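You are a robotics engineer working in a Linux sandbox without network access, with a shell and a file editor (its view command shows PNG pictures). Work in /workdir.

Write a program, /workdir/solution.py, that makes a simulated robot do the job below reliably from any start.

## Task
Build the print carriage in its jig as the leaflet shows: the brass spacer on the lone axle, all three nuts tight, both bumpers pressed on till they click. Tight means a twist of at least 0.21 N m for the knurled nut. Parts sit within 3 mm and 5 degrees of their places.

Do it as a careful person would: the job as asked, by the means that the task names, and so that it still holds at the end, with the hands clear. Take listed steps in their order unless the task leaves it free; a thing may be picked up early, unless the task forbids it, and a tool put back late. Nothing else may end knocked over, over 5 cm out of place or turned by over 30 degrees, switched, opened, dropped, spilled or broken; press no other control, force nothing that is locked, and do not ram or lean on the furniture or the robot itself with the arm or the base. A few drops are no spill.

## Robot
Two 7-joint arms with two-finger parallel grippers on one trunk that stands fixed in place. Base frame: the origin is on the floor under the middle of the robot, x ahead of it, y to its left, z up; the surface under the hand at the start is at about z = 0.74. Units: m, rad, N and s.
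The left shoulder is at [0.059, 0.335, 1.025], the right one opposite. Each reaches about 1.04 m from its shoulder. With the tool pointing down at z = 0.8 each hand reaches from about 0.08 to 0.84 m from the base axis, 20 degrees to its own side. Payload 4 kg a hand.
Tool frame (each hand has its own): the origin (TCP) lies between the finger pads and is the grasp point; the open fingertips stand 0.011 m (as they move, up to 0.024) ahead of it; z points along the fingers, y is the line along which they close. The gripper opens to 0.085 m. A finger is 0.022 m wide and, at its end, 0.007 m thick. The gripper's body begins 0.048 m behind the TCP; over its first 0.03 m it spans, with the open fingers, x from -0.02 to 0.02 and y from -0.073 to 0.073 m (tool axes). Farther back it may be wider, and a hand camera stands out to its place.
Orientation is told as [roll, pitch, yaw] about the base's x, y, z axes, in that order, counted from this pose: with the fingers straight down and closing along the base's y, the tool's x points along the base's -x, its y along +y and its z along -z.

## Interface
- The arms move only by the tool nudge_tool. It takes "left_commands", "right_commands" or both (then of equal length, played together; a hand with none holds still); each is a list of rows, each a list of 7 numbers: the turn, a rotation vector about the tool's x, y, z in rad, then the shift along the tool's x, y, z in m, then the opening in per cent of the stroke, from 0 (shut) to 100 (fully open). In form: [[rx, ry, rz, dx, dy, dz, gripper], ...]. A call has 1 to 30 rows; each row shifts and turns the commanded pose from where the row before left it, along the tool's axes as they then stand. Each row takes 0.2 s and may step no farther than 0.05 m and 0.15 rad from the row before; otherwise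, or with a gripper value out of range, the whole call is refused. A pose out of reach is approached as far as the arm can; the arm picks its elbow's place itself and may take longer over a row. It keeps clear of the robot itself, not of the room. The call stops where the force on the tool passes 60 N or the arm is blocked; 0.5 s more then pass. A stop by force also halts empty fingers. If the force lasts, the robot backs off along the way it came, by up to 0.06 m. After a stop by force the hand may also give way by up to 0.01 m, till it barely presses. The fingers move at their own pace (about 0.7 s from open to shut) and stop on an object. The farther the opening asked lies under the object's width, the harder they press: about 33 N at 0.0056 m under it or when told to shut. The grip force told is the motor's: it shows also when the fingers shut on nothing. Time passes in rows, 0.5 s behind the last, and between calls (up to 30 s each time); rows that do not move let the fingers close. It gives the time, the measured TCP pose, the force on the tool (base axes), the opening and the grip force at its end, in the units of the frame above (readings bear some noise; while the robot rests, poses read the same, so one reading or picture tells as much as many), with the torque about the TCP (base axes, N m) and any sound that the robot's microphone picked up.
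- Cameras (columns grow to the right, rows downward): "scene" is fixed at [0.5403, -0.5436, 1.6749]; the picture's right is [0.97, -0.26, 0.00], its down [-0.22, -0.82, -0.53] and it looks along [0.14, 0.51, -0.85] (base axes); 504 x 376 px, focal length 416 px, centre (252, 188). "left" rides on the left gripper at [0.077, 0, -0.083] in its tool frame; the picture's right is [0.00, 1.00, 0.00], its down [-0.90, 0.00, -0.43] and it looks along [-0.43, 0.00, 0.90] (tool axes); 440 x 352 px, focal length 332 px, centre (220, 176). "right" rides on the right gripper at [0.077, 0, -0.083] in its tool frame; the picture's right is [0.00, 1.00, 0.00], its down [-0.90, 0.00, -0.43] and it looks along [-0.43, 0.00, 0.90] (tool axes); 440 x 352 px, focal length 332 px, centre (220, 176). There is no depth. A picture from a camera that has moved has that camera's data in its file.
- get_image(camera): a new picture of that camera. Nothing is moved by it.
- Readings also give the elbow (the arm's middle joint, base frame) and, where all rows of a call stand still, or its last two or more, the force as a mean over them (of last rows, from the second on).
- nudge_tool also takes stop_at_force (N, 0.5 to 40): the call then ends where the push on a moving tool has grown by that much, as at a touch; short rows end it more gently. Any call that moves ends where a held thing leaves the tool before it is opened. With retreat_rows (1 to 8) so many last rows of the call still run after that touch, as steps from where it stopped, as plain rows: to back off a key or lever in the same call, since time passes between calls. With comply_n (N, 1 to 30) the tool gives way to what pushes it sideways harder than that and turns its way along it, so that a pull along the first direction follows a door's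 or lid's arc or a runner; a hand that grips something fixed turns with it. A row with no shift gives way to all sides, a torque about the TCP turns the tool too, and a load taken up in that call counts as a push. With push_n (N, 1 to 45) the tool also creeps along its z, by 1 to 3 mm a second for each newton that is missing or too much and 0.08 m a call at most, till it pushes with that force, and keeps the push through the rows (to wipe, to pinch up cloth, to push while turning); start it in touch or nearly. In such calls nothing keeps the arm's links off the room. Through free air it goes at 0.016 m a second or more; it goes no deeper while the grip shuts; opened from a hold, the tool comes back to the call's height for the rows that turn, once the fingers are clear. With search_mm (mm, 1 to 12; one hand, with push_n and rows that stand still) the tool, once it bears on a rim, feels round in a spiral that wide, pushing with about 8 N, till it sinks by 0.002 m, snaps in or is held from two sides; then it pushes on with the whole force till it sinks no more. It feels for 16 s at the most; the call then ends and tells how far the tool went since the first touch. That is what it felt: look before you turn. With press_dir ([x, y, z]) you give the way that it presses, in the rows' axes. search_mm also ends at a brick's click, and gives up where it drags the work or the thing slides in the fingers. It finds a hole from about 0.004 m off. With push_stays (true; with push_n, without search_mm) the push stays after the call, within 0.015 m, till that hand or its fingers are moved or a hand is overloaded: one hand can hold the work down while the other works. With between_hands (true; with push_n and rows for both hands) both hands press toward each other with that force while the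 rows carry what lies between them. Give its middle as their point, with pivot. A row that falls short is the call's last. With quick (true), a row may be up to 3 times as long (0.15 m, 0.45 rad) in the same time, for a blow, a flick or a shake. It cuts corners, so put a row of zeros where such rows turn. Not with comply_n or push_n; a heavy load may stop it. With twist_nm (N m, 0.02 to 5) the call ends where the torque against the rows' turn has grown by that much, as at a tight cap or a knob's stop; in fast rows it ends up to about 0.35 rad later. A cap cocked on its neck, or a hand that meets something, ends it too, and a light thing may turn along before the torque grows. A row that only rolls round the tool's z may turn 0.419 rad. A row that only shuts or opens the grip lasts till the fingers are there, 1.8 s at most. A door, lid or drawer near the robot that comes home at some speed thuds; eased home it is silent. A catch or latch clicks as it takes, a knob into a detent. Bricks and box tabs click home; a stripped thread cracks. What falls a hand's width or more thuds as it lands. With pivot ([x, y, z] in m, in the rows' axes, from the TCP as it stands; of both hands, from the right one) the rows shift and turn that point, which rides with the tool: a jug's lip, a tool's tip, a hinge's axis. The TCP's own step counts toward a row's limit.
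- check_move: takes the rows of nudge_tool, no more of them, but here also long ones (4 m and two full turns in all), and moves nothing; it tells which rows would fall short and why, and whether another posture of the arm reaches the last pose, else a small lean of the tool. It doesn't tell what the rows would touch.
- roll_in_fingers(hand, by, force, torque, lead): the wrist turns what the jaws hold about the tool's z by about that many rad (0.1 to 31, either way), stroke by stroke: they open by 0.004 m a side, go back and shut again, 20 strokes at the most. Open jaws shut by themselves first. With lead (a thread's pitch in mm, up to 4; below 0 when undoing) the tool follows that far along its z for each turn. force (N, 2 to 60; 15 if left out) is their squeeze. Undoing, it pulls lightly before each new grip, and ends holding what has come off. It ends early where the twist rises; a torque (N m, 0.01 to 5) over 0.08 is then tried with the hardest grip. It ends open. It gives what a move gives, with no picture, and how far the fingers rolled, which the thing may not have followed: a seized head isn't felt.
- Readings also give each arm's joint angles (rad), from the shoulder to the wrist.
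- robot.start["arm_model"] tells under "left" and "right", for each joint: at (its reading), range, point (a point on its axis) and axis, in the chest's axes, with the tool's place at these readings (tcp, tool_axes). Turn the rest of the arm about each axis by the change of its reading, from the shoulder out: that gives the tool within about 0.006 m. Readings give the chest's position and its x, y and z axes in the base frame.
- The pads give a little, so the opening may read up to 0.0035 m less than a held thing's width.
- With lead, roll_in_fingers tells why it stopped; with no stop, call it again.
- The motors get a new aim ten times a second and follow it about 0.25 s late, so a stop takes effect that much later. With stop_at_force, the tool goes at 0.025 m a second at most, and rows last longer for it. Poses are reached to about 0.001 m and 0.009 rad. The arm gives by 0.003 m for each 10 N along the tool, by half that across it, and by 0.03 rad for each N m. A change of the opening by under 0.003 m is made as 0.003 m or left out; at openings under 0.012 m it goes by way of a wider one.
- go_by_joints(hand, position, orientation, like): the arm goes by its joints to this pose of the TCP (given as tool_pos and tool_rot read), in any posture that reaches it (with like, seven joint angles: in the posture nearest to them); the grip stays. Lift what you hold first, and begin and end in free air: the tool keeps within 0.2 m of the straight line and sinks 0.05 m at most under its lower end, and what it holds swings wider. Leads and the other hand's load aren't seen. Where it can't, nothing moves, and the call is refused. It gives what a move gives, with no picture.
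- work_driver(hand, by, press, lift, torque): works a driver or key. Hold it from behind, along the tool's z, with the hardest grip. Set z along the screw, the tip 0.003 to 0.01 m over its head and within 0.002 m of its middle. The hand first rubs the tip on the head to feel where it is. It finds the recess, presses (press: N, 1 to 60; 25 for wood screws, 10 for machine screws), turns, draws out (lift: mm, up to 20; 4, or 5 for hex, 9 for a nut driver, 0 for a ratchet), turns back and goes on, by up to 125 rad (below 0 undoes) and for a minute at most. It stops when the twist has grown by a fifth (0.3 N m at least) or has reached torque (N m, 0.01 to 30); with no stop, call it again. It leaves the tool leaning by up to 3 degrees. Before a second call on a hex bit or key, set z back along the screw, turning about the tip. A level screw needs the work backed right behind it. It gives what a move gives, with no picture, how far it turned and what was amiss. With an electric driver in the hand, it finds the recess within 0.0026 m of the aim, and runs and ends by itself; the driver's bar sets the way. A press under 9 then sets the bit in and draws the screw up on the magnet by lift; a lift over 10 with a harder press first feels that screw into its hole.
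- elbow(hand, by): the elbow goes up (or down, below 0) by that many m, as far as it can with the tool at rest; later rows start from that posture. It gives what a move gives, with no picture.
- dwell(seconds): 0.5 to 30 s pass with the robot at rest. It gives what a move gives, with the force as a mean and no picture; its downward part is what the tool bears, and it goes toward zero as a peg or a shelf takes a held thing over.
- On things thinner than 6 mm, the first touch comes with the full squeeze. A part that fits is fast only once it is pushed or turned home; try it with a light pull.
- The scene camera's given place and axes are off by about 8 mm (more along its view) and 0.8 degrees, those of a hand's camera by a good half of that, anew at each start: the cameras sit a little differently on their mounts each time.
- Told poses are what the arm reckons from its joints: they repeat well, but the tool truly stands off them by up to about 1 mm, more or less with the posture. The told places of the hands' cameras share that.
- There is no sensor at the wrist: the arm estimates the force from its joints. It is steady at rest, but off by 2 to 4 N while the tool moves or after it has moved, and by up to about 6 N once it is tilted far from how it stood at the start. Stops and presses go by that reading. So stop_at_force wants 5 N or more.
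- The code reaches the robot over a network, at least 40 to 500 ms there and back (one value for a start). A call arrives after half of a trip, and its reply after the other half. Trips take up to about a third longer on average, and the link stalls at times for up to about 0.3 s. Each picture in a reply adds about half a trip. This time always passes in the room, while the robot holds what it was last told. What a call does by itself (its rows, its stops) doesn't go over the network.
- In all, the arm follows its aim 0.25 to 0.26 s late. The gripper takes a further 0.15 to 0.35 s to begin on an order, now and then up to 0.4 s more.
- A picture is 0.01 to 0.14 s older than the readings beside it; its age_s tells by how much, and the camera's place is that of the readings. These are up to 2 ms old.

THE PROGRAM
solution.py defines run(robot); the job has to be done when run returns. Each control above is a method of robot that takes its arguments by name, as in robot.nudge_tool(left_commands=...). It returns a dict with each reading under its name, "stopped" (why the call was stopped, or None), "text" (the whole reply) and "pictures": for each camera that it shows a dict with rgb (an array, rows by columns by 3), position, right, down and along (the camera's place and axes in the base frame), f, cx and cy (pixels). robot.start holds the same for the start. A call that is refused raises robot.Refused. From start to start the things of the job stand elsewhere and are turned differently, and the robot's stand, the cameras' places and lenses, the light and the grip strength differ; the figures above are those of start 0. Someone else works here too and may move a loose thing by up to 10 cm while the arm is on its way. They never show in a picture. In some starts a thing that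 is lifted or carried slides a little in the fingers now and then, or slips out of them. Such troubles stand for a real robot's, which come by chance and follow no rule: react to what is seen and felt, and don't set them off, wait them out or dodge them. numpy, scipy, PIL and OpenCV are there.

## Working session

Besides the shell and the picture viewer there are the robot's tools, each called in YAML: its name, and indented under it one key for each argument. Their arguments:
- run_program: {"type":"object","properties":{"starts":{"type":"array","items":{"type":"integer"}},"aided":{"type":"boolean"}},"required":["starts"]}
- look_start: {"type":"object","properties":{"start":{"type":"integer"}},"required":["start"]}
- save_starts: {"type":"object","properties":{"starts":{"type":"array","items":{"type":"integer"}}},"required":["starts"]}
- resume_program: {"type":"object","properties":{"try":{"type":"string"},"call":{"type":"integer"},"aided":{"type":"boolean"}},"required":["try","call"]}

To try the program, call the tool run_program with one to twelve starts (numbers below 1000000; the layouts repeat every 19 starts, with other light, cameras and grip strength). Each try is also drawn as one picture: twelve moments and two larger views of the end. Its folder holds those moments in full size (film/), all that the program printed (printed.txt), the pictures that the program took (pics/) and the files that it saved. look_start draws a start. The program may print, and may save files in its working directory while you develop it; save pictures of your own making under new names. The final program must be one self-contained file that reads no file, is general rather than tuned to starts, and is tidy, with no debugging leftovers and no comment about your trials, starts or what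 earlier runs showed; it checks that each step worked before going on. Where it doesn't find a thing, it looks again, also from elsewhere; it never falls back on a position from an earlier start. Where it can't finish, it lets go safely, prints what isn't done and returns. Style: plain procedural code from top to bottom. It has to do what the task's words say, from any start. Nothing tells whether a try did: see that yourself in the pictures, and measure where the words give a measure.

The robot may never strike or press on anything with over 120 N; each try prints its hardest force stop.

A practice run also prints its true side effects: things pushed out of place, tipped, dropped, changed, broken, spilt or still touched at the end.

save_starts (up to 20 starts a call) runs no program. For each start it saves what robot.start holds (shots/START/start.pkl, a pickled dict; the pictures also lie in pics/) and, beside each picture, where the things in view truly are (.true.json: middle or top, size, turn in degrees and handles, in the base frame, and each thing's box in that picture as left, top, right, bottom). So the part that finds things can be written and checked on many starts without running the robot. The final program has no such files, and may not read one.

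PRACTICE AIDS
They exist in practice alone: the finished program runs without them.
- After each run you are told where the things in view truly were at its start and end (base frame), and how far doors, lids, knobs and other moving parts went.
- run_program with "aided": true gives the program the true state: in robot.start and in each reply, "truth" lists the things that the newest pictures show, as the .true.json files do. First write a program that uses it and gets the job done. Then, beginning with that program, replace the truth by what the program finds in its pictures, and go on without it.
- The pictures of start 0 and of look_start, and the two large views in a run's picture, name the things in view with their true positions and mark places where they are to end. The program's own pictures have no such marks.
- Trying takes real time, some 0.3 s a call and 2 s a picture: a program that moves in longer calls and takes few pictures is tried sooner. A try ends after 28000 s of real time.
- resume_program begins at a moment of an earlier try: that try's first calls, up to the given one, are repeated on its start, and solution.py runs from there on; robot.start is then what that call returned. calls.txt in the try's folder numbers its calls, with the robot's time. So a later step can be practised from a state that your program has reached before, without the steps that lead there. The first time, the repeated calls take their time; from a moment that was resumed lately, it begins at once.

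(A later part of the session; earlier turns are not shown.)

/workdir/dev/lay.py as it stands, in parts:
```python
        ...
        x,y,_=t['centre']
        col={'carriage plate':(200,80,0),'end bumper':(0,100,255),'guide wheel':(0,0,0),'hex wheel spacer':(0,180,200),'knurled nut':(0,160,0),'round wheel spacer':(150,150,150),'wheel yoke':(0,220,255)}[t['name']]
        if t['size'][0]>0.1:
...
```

```bash
cd /workdir; sed -i "s/(0,220,255)}\[t\['name'\]\]/(0,220,255)}.get(t['name'],(255,0,255))/" dev/lay.py; python3 dev/lay.py; grep -h -o '{"name": "\(leaflet\|cam roller\)[^}]*}' shots/*/pics/*.true.json | head -20
```

```text
0 13 [0.64, -0.02, 0.783] -90.0 [([0.615, -0.295, 0.745], 50.0)] set() {0}
     [ 0.456 -0.295  0.745] [0.876 0.396 0.783] rel [-0.184 -0.275 -0.038] [0.236 0.416 0.   ]
1 13 [0.59, 0.08, 0.783] -90.0 [([0.775, -0.21, 0.745], 108.0)] set() {0}
     [ 0.415 -0.368  0.745] [0.775 0.422 0.783] rel [-0.175 -0.448 -0.038] [0.185 0.342 0.   ]
2 13 [0.49, 0.08, 0.783] -90.0 [([0.61, -0.16, 0.745], 75.0)] set() {0}
     [ 0.293 -0.28   0.745] [0.64  0.347 0.783] rel [-0.197 -0.36  -0.038] [0.15  0.267 0.   ]
3 13 [0.59, -0.02, 0.783] -90.0 [([0.67, -0.362, 0.745], 94.0)] set() {0}
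     [ 0.41  -0.377  0.745] [0.736 0.31  0.783] rel [-0.18  -0.357 -0.038] [0.146 0.33  0.   ]
4 13 [0.59, -0.02, 0.783] -90.0 [([0.686, -0.295, 0.745], 38.0)] set() {0}
     [ 0.404 -0.439  0.745] [0.763 0.302 0.783] rel [-0.186 -0.419 -0.038] [0.173 0.322 0.   ]
5 15 [0.49, 0.03, 0.783] -90.0 [([0.356, -0.305, 0.745], 14.0)] {'leaflet', 'cam roller'} {0}
     [ 0.281 -0.485  0.745] [0.827 0.412 0.873] rel [-0.209 -0.515 -0.038] [0.337 0.382 0.09 ]
6 13 [0.49, -0.02, 0.783] -90.0 [([0.469, -0.395, 0.745], 156.0)] set() {0}
     [ 0.295 -0.395  0.745] [0.643 0.359 0.783] rel [-0.195 -0.375 -0.038] [0.153 0.379 0.   ]
7 13 [0.54, -0.07, 0.783] -90.0 [([0.483, -0.4, 0.745], -134.0)] set() {0}
     [ 0.322 -0.4    0.745] [0.741 0.259 0.783] rel [-0.218 -0.33  -0.038] [0.201 0.329 0.   ]
8 13 [0.59, 0.13, 0.783] -90.0 [([0.662, -0.225, 0.745], 114.0)] set() {0}
     [ 0.394 -0.32   0.745] [0.679 0.492 0.783] rel [-0.196 -0.45  -0.038] [0.089 0.362 0.   ]
9 13 [0.69, 0.03, 0.783] -90.0 [([0.815, -0.2, 0.745], 93.0)] set() {0}
     [ 0.5   -0.248  0.745] [0.835 0.322 0.783] rel [-0.19  -0.278 -0.038] [0.145 0.292 0.   ]
10 13 [0.59, 0.03, 0.783] -90.0 [([0.621, -0.33, 0.745], -35.0)] set() {0}
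     [ 0.399 -0.33   0.745] [0.764 0.417 0.783] rel [-0.191 -0.36  -0.038] [0.174 0.387 0.   ]
11 13 [0.64, 0.08, 0.783] -90.0 [([0.58, -0.178, 0.745], -50.0)] set() {0}
     [ 0.462 -0.324  0.745] [0.751 0.458 0.783] rel [-0.178 -0.404 -0.038] [0.111 0.378 0.   ]
12 13 [0.64, -0.02, 0.783] -90.0 [([0.917, -0.264, 0.745], -64.0)] set() {0}
     [ 0.493 -0.462  0.745] [0.917 0.335 0.783] rel [-0.147 -0.442 -0.038] [0.277 0.355 0.   ]
13 13 [0.59, 0.08, 0.783] -90.0 [([0.429, -0.011, 0.745], 1.0)] set() {0}
     [ 0.409 -0.389  0.745] [0.726 0.412 0.783] rel [-0.181 -0.469 -0.038] [0.136 0.332 0.   ]
14 13 [0.64, 0.08, 0.783] -90.0 [([0.73, -0.292, 0.745], 46.0)] set() {0}
     [ 0.448 -0.292  0.745] [0.779 0.472 0.783] rel [-0.192 -0.372 -0.038] [0.139 0.392 0.   ]
15 13 [0.64, 0.03, 0.783] -90.0 [([0.712, -0.2, 0.745], -11.0)] set() {0}
     [ 0.461 -0.382  0.745] [0.712 0.39  0.783] rel [-0.179 -0.412 -0.038] [0.072 0.36  0.   ]
16 14 [0.49, 0.13, 0.783] -90.0 [([0.528, -0.264, 0.745], 2.0)] {'leaflet'} {0}
     [ 0.298 -0.264  0.745] [0.808 0.555 0.873] rel [-0.192 -0.394 -0.038] [0.318 0.425 0.09 ]
17 13 [0.49, 0.13, 0.783] -90.0 [([0.458, -0.151, 0.745], 71.0)] set() {0}
     [ 0.31  -0.255  0.745] [0.672 0.445 0.783] rel [-0.18  -0.385 -0.038] [0.182 0.315 0.   ]
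18 13 [0.59, 0.03, 0.783] -90.0 [([0.51, -0.204, 0.745], 80.0)] set() {0}
     [ 0.392 -0.239  0.745] [0.747 0.474 0.783] rel [-0.198 -0.269 -0.038] [0.157 0.444 0.   ]
{"name": "leaflet", "centre": [0.808, 0.219, 0.873], "size": [0.42, 0.193, 0.265], "yaw": -101.0, "tilt": 0, "foot_top_z": [0.74, 1.005], "box": [0, 226, 252, 352]}
{"name": "leaflet", "centre": [0.808, 0.219, 0.873], "size": [0.42, 0.193, 0.265], "yaw": -101.0, "tilt": 0, "foot_top_z": [0.74, 1.005], "box": [253, 260, 440, 352]}
{"name": "leaflet", "centre": [0.808, 0.219, 0.873], "size": [0.42, 0.193, 0.265], "yaw": -101.0, "tilt": 0, "foot_top_z": [0.74, 1.005], "box": [54, 68, 220, 243]}
{"name": "cam roller", "centre": [0.827, -0.485, 0.768], "size": [0.04, 0.04, 0.048], "yaw": -115.0, "tilt": 0, "foot_top_z": [0.744, 0.792]}
{"name": "leaflet", "centre": [0.787, -0.041, 0.873], "size": [0.42, 0.193, 0.265], "yaw": -92.0, "tilt": 0, "foot_top_z": [0.74, 1.005], "box": [0, 241, 238, 352]}
{"name": "cam roller", "centre": [0.827, -0.485, 0.768], "size": [0.04, 0.04, 0.048], "yaw": -115.0, "tilt": 0, "foot_top_z": [0.744, 0.792], "box": [103, 323, 135, 352]}
{"name": "leaflet", "centre": [0.787, -0.041, 0.873], "size": [0.42, 0.193, 0.265], "yaw": -92.0, "tilt": 0, "foot_top_z": [0.74, 1.005], "box": [285, 233, 440, 352]}
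{"name": "cam roller", "centre": [0.827, -0.485, 0.768], "size": [0.04, 0.04, 0.048], "yaw": -115.0, "tilt": 0, "foot_top_z": [0.744, 0.792], "box": [193, 54, 202, 64]}
{"name": "leaflet", "centre": [0.787, -0.041, 0.873], "size": [0.42, 0.193, 0.265], "yaw": -92.0, "tilt": 0, "foot_top_z": [0.74, 1.005], "box": [57, 26, 207, 201]}
```

View /workdir/dev/lay.png

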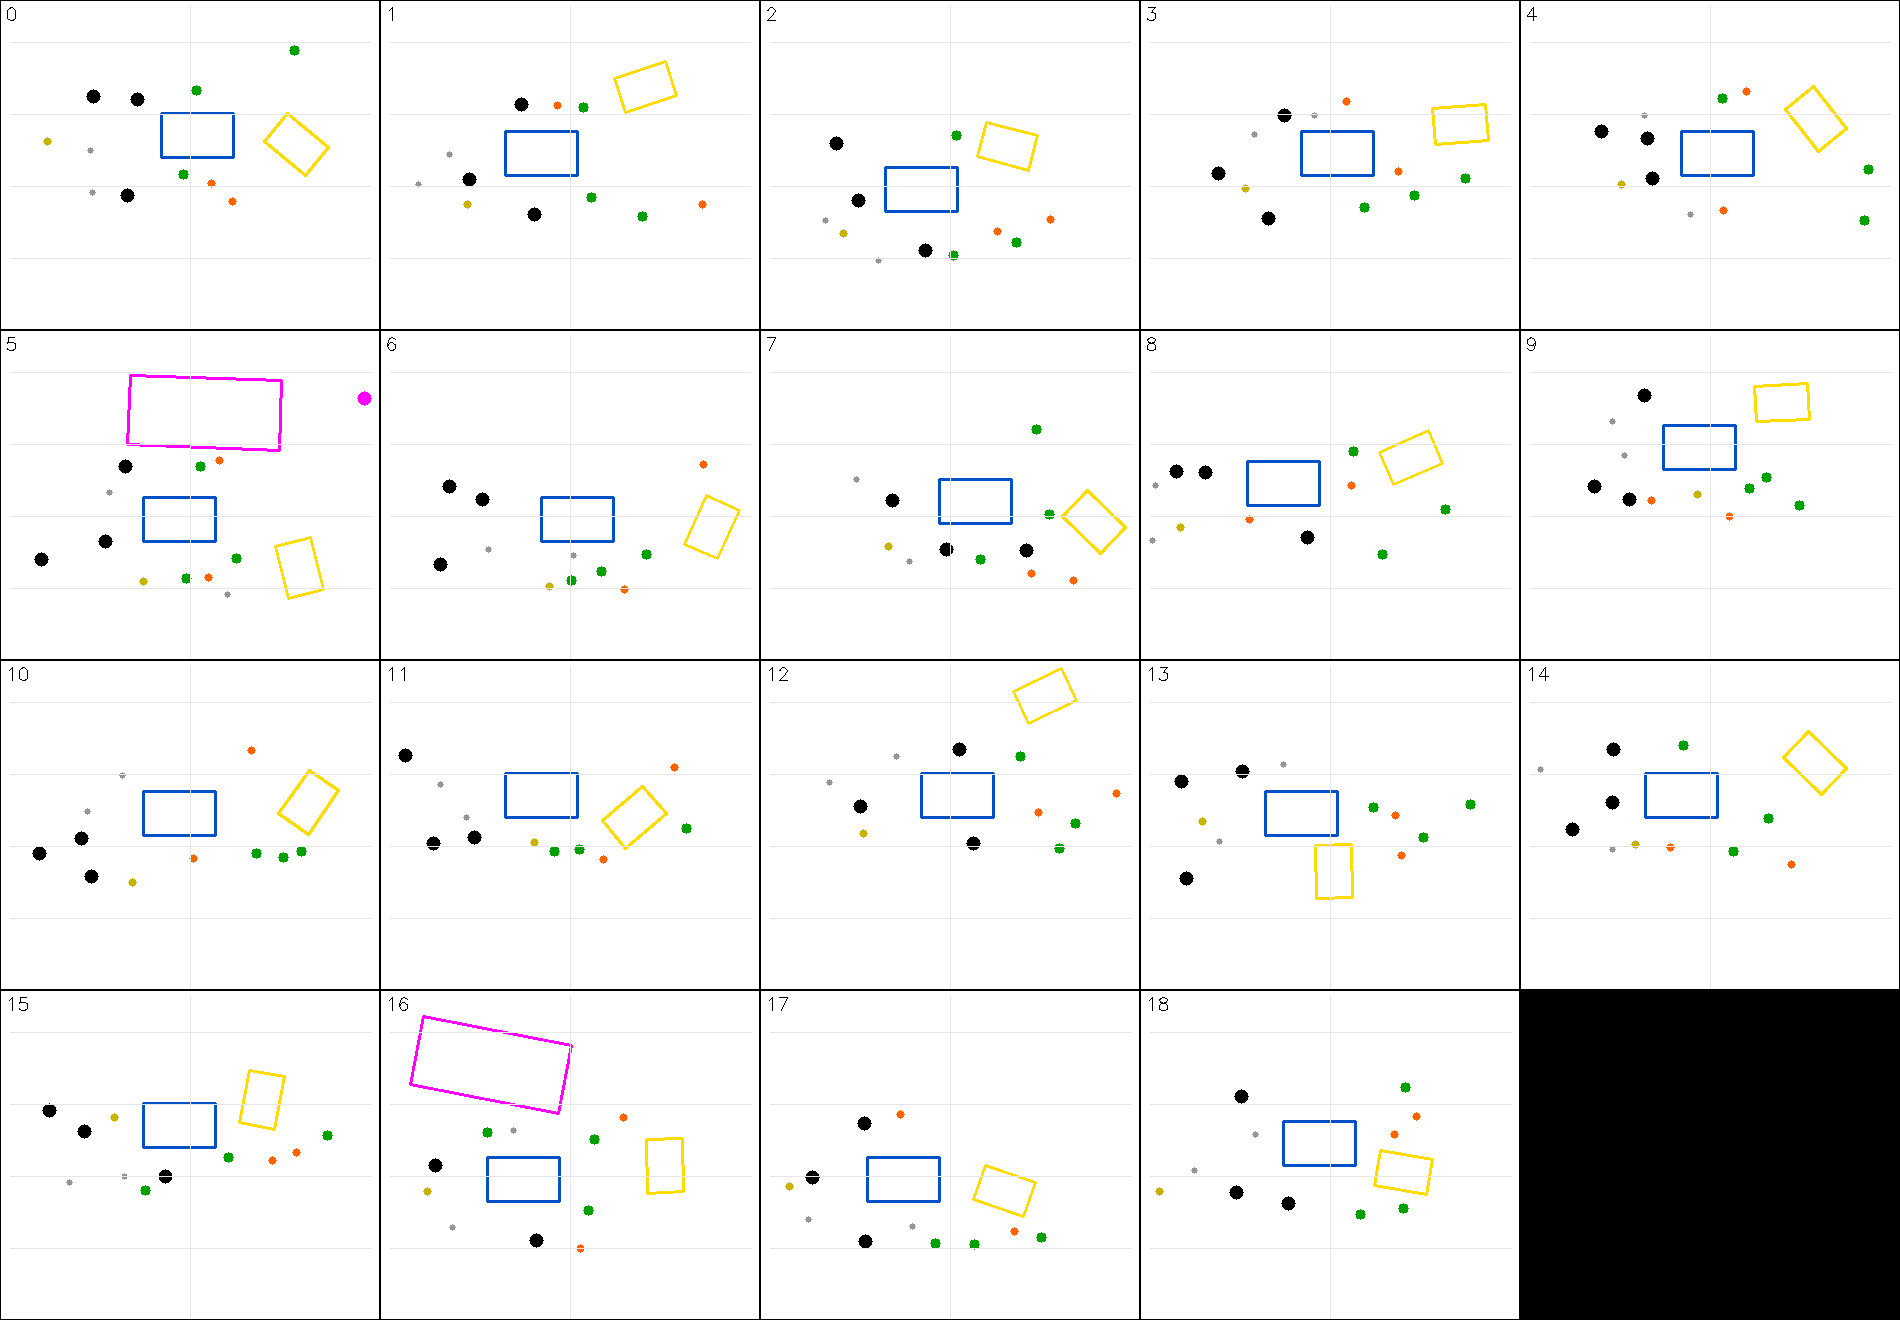

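```bash
cd /workdir; cat > dev/base.py <<'E'
import numpy as np, cv2, pickle, time
from scipy.spatial.transform import Rotation as Rot
R0 = np.diag([-1.0, 1.0, -1.0])
S = {}
def rot(rpy): return Rot.from_euler('xyz', rpy).as_matrix() @ R0
def pose(h): return np.array(S['r'][h+'_tool_pos']), rot(S['r'][h+'_tool_rot'])
def rows_to(p0,Ra,p1,Rb,g,step=0.04,turn=0.14):
    rv = Rot.from_matrix(Ra.T@Rb).as_rotvec()
    n = int(max(1,np.ceil(np.linalg.norm(p1-p0)/step),np.ceil(np.linalg.norm(rv)/turn)))
    out=[];R=Ra
    for i in range(n):
        out.append([*map(float,rv/n),*map(float,R.T@(p1-p0)/n),g]); R=R@Rot.from_rotvec(rv/n).as_matrix()
    return out
def call(robot,name,**k):
    r=getattr(robot,name)(**k)
    if 'left_tool_pos' in r: S['r']=r
    return r
def go(robot,h,p,rpy=(0,0,0),g=100,step=0.04,**k):
    p0,Ra=pose(h)
    r=call(robot,'nudge_tool',**{h+'_commands':rows_to(p0,Ra,np.array(p,float),rot(rpy),g,step)},**k)
    print('go',h,np.round(p,4),np.round(rpy,3),'->',r[h+'_tool_pos'],r[h+'_tool_rot'],'F',r[h+'_wrist_force'],'w',r[h+'_width'],r['stopped'],r['clock'],list(r.get('pictures',{})))
    return r
def snap(robot,h,name):
    r=call(robot,'get_image',camera=h)
    pickle.dump(r,open(name+'.pkl','wb'))
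    return r
E
cat dev/base.py > solution.py; cat >> solution.py <<'E'
def run(robot):
    S['r']=robot.start
    print(robot.start.keys())
    print(robot.start['truth'])
    r=go(robot,'right',[0.45,-0.35,1.0]); print(r['text']); print(r.keys())
    r=go(robot,'left',[0.64,-0.02,0.95])
    r=snap(robot,'left','a'); print(r['text']); print(r.keys())
    go(robot,'left',[0.64,-0.02,0.86]); snap(robot,'left','b')
    go(robot,'left',[0.61,-0.02,0.84]); snap(robot,'left','c')
    go(robot,'left',[0.68,0.04,0.84]); snap(robot,'left','d')
    go(robot,'left',[0.68,0.1,0.98],(0,-0.65,0)); snap(robot,'left','e')
    go(robot,'left',[0.72,0.12,1.02],(0,-0.65,0)); snap(robot,'left','f')
    go(robot,'left',[0.72,-0.06,1.02],(0,-0.65,0)); snap(robot,'left','g')
    go(robot,'left',[0.60,0.277,0.9]); snap(robot,'left','h')
    go(robot,'left',[0.60,0.277,0.78]); snap(robot,'left','i')
    go(robot,'left',[0.624,0.396,0.78]); snap(robot,'left','j')
    go(robot,'left',[0.475,0.174,0.78]); snap(robot,'left','k')
    go(robot,'left',[0.475,0.274,0.95])
    go(robot,'right',[0.615,-0.295,0.85]); snap(robot,'right','l')
    go(robot,'right',[0.506,-0.061,0.85])
    go(robot,'right',[0.506,-0.061,0.79]); snap(robot,'right','m')
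    go(robot,'right',[0.533,0.017,0.80]); snap(robot,'right','n')
    go(robot,'right',[0.533,0.017,0.90])
    print(robot.check_move(right_commands=[[0,0,0,-0.4,-0.3,0,100],[0,0,0,0,0,0.15,100]]))
E
```

```text
(no output)
```

run_program:
  starts: [0]
  aided: true

```text
start 0: the program ran to its end; ended at 32 s after 33 calls; force stops 0; side effects: none; picture: runs/002_start0/film.png
truly, at the start (base frame, m): round wheel spacer middle [0.598, 0.277, 0.746], turned -155.0 degrees; guide wheel middle [0.748, 0.269, 0.747], turned 178.0 degrees; round wheel spacer middle [0.483, 0.271, 0.746], turned -159.0 degrees; guide wheel middle [0.475, 0.174, 0.747], turned -142.0 degrees; hex wheel spacer middle [0.624, 0.396, 0.746], turned -141.0 degrees; guide wheel middle [0.739, 0.147, 0.747], turned 34.0 degrees; wheel yoke middle [0.615, -0.295, 0.745], turned 50.0 degrees; knurled nut middle [0.766, -0.017, 0.749], turned 80.0 degrees; knurled nut middle [0.533, 0.017, 0.749], turned -54.0 degrees; knurled nut middle [0.876, -0.289, 0.749], turned 56.0 degrees; end bumper middle [0.456, -0.119, 0.75], turned -20.0 degrees; end bumper middle [0.506, -0.061, 0.75], turned -159.0 degrees; carriage plate middle [0.64, -0.02, 0.783], turned -90.0 degrees
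truly, at the end (base frame, m): round wheel spacer middle [0.598, 0.277, 0.746], turned -155.0 degrees; guide wheel middle [0.748, 0.269, 0.747], turned 178.0 degrees; round wheel spacer middle [0.483, 0.271, 0.746], turned -159.0 degrees; guide wheel middle [0.475, 0.174, 0.747], turned -142.0 degrees; hex wheel spacer middle [0.624, 0.396, 0.746], turned -141.0 degrees; guide wheel middle [0.739, 0.147, 0.747], turned 34.0 degrees; wheel yoke middle [0.615, -0.295, 0.745], turned 50.0 degrees; knurled nut middle [0.766, -0.017, 0.749], turned 80.0 degrees; knurled nut middle [0.533, 0.017, 0.749], turned -54.0 degrees; knurled nut middle [0.876, -0.289, 0.749], turned 56.0 degrees; end bumper middle [0.456, -0.119, 0.75], turned -20.0 degrees; end bumper middle [0.506, -0.061, 0.75], turned -159.0 degrees; carriage plate middle [0.64, -0.02, 0.783], turned -90.0 degrees; leaflet middle [0.961, 0.029, 0.873], turned -80.0 degrees
 [0.5329, 0.0164, 0.9003] [0.005, 0.002, -0.002] F [-0.7, -0.2, 0.3] w 0.0851 None 32.2 []
{'stopped': None, 'text': 'right hand would fall short: row 1, 2 (row 1: joint 4 at its end (1 is at the shoulder); short by 0.229 m and 0.0 rad; no clear posture reaches the last pose from here)', 'right hand would fall short': 'row 1, 2 (row 1: joint 4 at its end (1 is at the shoulder); short by 0.229 m and 0.0 rad; no clear posture reaches the last pose from here)', 'truth': [{'name': 'round wheel spacer', 'centre': [0.598, 0.277, 0.746], 'size': [0.021, 0.021, 0.012], 'yaw': -155.0, 'tilt': 0, 'foot_top_z': [0.74, 0.752]}, {'name': 'guide wheel', 'centre': [0.748, 0.269, 0.747], 'size': [0.044, 0.044, 0.015], 'yaw': 178.0, 'tilt': 0, 'foot_top_z': [0.74, 0.755]}, {'name': 'round wheel spacer', 'centre': [0.483, 0.271, 0.746], 'size': [0.021, 0.021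, 0.012], 'yaw': -159.0, 'tilt': 0, 'foot_top_z': [0.74, 0.752]}, {'name': 'guide wheel', 'centre': [0.475, 0.174, 0.747], 'size': [0.044, 0.044, 0.015], 'yaw': -142.0, 'tilt': 0, 'foot_top_z': [0.74, 0.755]}, {'name': 'hex wheel spacer', 'centre': [0.624, 0.396, 0.746], 'size': [0.027, 0.023, 0.012], 'yaw': -141.0, 'tilt': 0, 'foot_top_z': [0.74, 0.752]}, {'name': 'guide wheel', 'centre': [0.739, 0.147, 0.747], 'size': [0.044, 0.044, 0.015], 'yaw': 34.0, 'tilt': 0, 'foot_top_z': [0.74, 0.755]}, {'name': 'wheel yoke', 'centre': [0.615, -0.295, 0.745], 'size': [0.148, 0.1, 0.01], 'yaw': 50.0, 'tilt': 0, 'foot_top_z': [0.74, 0.75]}, {'name': 'knurled nut', 'centre': [0.766, -0.017, 0.749], 'size': [0.028, 0.028, 0.018], 'yaw': 80.0, 'tilt': 0, 'foot_top_z': [0.74, 0.758]}, {'name': 'knurled nut', 'centre': [0.533, 0.017, 0.749], 'size': [0.028, 0.028, 0.018], 'yaw': -54.0, 'tilt': 0, 'foot_top_z': [0.74, 0.758]}, {'name': 'knurled nut', 'centre': [0.876, -0.289, 0.749], 'size': [0.028, 0.028, 0.018], 'yaw': 56.0, 'tilt': 0, 'foot_top_z': [0.74, 0.758]}, {'name': 'end bumper', 'centre': [0.456, -0.119, 0.75], 'size': [0.023, 0.023, 0.02], 'yaw': -20.0, 'tilt': 0, 'foot_top_z': [0.74, 0.76]}, {'name': 'end bumper', 'centre': [0.506, -0.061, 0.75], 'size': [0.023, 0.023, 0.02], 'yaw': -159.0, 'tilt': 0, 'foot_top_z': [0.74, 0.76]}, {'name': 'carriage plate', 'centre': [0.64, -0.02, 0.783], 'size': [0.2, 0.124, 0.063], 'yaw': -90.0, 'tilt': 0, 'foot_top_z': [0.752, 0.815]}, {'name': 'leaflet', 'centre': [0.961, 0.029, 0.873], 'size': [0.42, 0.193, 0.265], 'yaw': -80.0, 'tilt': 0, 'foot_top_z': [0.74, 1.005]}], 'pictures': {}}
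```

```bash
cd /workdir; ls -R runs/002_start0 | head -90; cut -c1-260 runs/002_start0/printed.txt; head -5 runs/002_start0/calls.txt | cut -c1-300
```

```text
runs/002_start0:
a.pkl
b.pkl
c.pkl
calls.txt
d.pkl
e.pkl
f.pkl
film
film.png
g.pkl
h.pkl
i.pkl
j.pkl
k.pkl
l.pkl
m.pkl
n.pkl
pics
printed.txt
solution.py

runs/002_start0/film:
00_0s.png
01_5s.png
02_5s.png
03_10s.png
04_10s.png
05_15s.png
06_15s.png
07_21s.png
08_21s.png
09_28s.png
10_28s.png
11_32s.png

runs/002_start0/pics:
000_left.json
000_left.png
000_right.json
000_right.png
000_scene.json
000_scene.png
003_left.json
003_left.png
006_left.json
006_left.png
008_left.json
008_left.png
010_left.json
010_left.png
012_left.json
012_left.png
015_left.json
015_left.png
017_left.json
017_left.png
020_left.json
020_left.png
022_left.json
022_left.png
024_left.json
024_left.png
027_left.json
027_left.png
030_right.json
030_right.png
034_right.json
034_right.png
036_right.json
036_right.png
dict_keys(['stopped', 'text', 'clock', 'left_tool_pos', 'left_tool_rot', 'left_wrist_force', 'left_moment', 'left_width', 'left_grip_force', 'left_joint angles', 'left_elbow', 'right_tool_pos', 'right_tool_rot', 'right_wrist_force', 'right_moment', 'right_widt
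[{'name': 'round wheel spacer', 'centre': [0.598, 0.277, 0.746], 'size': [0.021, 0.021, 0.012], 'yaw': -155.0, 'tilt': 0, 'foot_top_z': [0.74, 0.752]}, {'name': 'guide wheel', 'centre': [0.748, 0.269, 0.747], 'size': [0.044, 0.044, 0.015], 'yaw': 178.0, 'tilt'
go right [ 0.45 -0.35  1.  ] [0 0 0] -> [0.4502, -0.3499, 0.9997] [0.0, 0.002, -0.004] F [0.6, 0.6, 0.9] w 0.0851 None 1.7 []
clock: 1.7
left_tool_pos: [0.5075, 0.1932, 0.9972]
left_tool_rot: [0.0, 0.0, -0.001]
left_wrist_force: [0.7, -0.6, -0.6]
left_moment: [0.1, 0.11, -0.04]
left_width: 0.0851
left_grip_force: 0.0
left_joint angles: [-0.134, 0.508, -0.681, 1.468, 0.325, 1.281, 2.566]
left_elbow: [0.258, 0.364, 1.3951]
right_tool_pos: [0.4502, -0.3499, 0.9997]
right_tool_rot: [0.0, 0.002, -0.004]
right_wrist_force: [0.6, 0.6, 0.9]
right_moment: [-0.15, 0.12, 0.1]
right_width: 0.0851
right_grip_force: 0.1
right_joint angles: [-0.866, 0.504, -1.211, 1.703, 0.49, 1.285, 2.688]
right_elbow: [0.1809, -0.4871, 1.396]
right joints allow a turn about the tool's z of: [6.283, -1.047]
chest position: [0.0, 0.0001, 1.0247]
chest axes: [[1.0, -0.0001, 0.0], [0.0001, 1.0, 0.0], [0.0, 0.0, 1.0]]
dict_keys(['stopped', 'text', 'clock', 'left_tool_pos', 'left_tool_rot', 'left_wrist_force', 'left_moment', 'left_width', 'left_grip_force', 'left_joint angles', 'left_elbow', 'right_tool_pos', 'right_tool_rot', 'right_wrist_force', 'right_moment', 'right_widt
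go left [ 0.64 -0.02  0.95] [0 0 0] -> [0.6404, -0.0203, 0.9503] [0.002, 0.002, 0.0] F [-1.4, 0.5, 0.0] w 0.0851 None 3.8 []
taken
dict_keys(['stopped', 'text', 'taken', 'truth', 'pictures'])
go left [ 0.64 -0.02  0.86] [0 0 0] -> [0.6404, -0.0195, 0.8598] [0.0, 0.0, 0.0] F [-1.6, 0.2, 2.3] w 0.0851 None 5.0 []
go left [ 0.61 -0.02  0.84] [0 0 0] -> [0.6092, -0.0198, 0.8404] [0.0, -0.002, 0.0] F [0.6, 0.7, -0.5] w 0.0851 None 6.0 []
go left [0.68 0.04 0.84] [0 0 0] -> [0.6802, 0.0392, 0.8398] [-0.004, 0.004, -0.002] F [-1.8, -0.1, 0.5] w 0.0851 None 7.3 []
go left [0.68 0.1  0.98] [ 0.   -0.65  0.  ] -> [0.679, 0.1001, 0.9805] [0.002, -0.653, 0.002] F [-2.6, 0.5, 3.0] w 0.0851 None 9.1 []
go left [0.72 0.12 1.02] [ 0.   -0.65  0.  ] -> [0.7204, 0.1195, 1.0185] [0.002, -0.648, 0.002] F [-3.8, 0.6, 2.3] w 0.0851 None 10.2 []
go left [ 0.72 -0.06  1.02] [ 0.   -0.65  0.  ] -> [0.7193, -0.0595, 1.0216] [0.005, -0.651, -0.003] F [-2.6, 0.2, 2.6] w 0.0851 None 11.8 []
go left [0.6   0.277 0.9  ] [0 0 0] -> [0.6021, 0.276, 0.8985] [-0.003, -0.002, -0.007] F [-1.9, -0.6, 0.7] w 0.0851 None 15.2 []
go left [0.6   0.277 0.78 ] [0 0 0] -> [0.5996, 0.2773, 0.7793] [-0.004, 0.003, 0.0] F [-1.1, -0.4, 0.8] w 0.0851 None 17.2 []
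go left [0.624 0.396 0.78 ] [0 0 0] -> [0.6241, 0.3956, 0.7803] [-0.005, 0.003, 0.0] F [0.0, 0.6, -0.5] w 0.0851 None 18.7 []
go left [0.475 0.174 0.78 ] [0 0 0] -> [0.4746, 0.1737, 0.7783] [0.009, -0.003, 0.007] F [-0.2, 0.9, 0.3] w 0.0851 None 20.7 []
go left [0.475 0.274 0.95 ] [0 0 0] -> [0.4759, 0.275, 0.9498] [-0.003, -0.005, -0.005] F [-0.1, -1.2, 1.0] w 0.0851 None 22.5 []
go right [ 0.615 -0.295  0.85 ] [0 0 0] -> [0.6149, -0.2956, 0.8513] [0.0, 0.0, -0.002] F [0.1, 1.3, 1.0] w 0.0851 None 25.1 []
go right [ 0.506 -0.061  0.85 ] [0 0 0] -> [0.5061, -0.0614, 0.8492] [-0.002, -0.002, 0.007] F [-0.5, 1.6, 0.0] w 0.0851 None 27.9 []
go right [ 0.506 -0.061  0.79 ] [0 0 0] -> [0.5059, -0.0598, 0.7909] [0.0, -0.005, -0.002] F [-0.2, 0.1, -0.7] w 0.0851 None 29.6 []
go right [0.533 0.017 0.8  ] [0 0 0] -> [0.5325, 0.0165, 0.7996] [0.0, 0.007, -0.002] F [-1.1, 1.0, -0.8] w 0.0851 None 30.9 []
go right [0.533 0.017 0.9  ] [0 0 0] -> [0.5329, 0.0164, 0.9003] [0.005, 0.002, -0.002] F [-0.7, -0.2, 0.3] w 0.0851 None 32.2 []
{'stopped': None, 'text': 'right hand would fall short: row 1, 2 (row 1: joint 4 at its end (1 is at the shoulder); short by 0.229 m and 0.0 rad; no clear posture reaches the last pose from here)', 'right hand would fall short': 'row 1, 2 (row 1: joint 4 at it
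1 1.7 s nudge_tool
2 3.8 s nudge_tool
3 3.8 s get_image
4 5.0 s nudge_tool
5 5.1 s get_image
```

```bash
cd /workdir; cat > dev/mont.py <<'E'
import sys, cv2, numpy as np
# usage: mont.py out scale cols files...
out=sys.argv[1]; sc=float(sys.argv[2]); cols=int(sys.argv[3]); fs=sys.argv[4:]
ims=[]
for f in fs:
    im=cv2.imread(f); im=cv2.resize(im,None,fx=sc,fy=sc,interpolation=cv2.INTER_CUBIC if sc>=1 else cv2.INTER_AREA)
    cv2.putText(im,'/'.join(f.split('/')[-3:]).replace('/pics','').replace('.png',''),(3,12),0,0.4,(0,255,0))
    ims.append(im)
H=max(i.shape[0] for i in ims);W=max(i.shape[1] for i in ims)
ims=[np.pad(i,((0,H-i.shape[0]),(0,W-i.shape[1]),(0,0))) for i in ims]
while len(ims)%cols: ims.append(ims[0]*0)
cv2.imwrite(out,np.vstack([np.hstack(ims[k:k+cols]) for k in range(0,len(ims),cols)]))
E
P=runs/002_start0/pics; python3 dev/mont.py dev/a.png 2 2 $P/015_left.png $P/017_left.png $P/012_left.png $P/003_left.png; python3 dev/mont.py dev/b.png 2 2 $P/006_left.png $P/008_left.png $P/010_left.png $P/020_left.png;  python3 dev/mont.py dev/c.png 1.4 3 $P/022_left.png $P/024_left.png $P/027_left.png $P/030_right.png $P/034_right.png $P/036_right.png
```

```text
(no output)
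```

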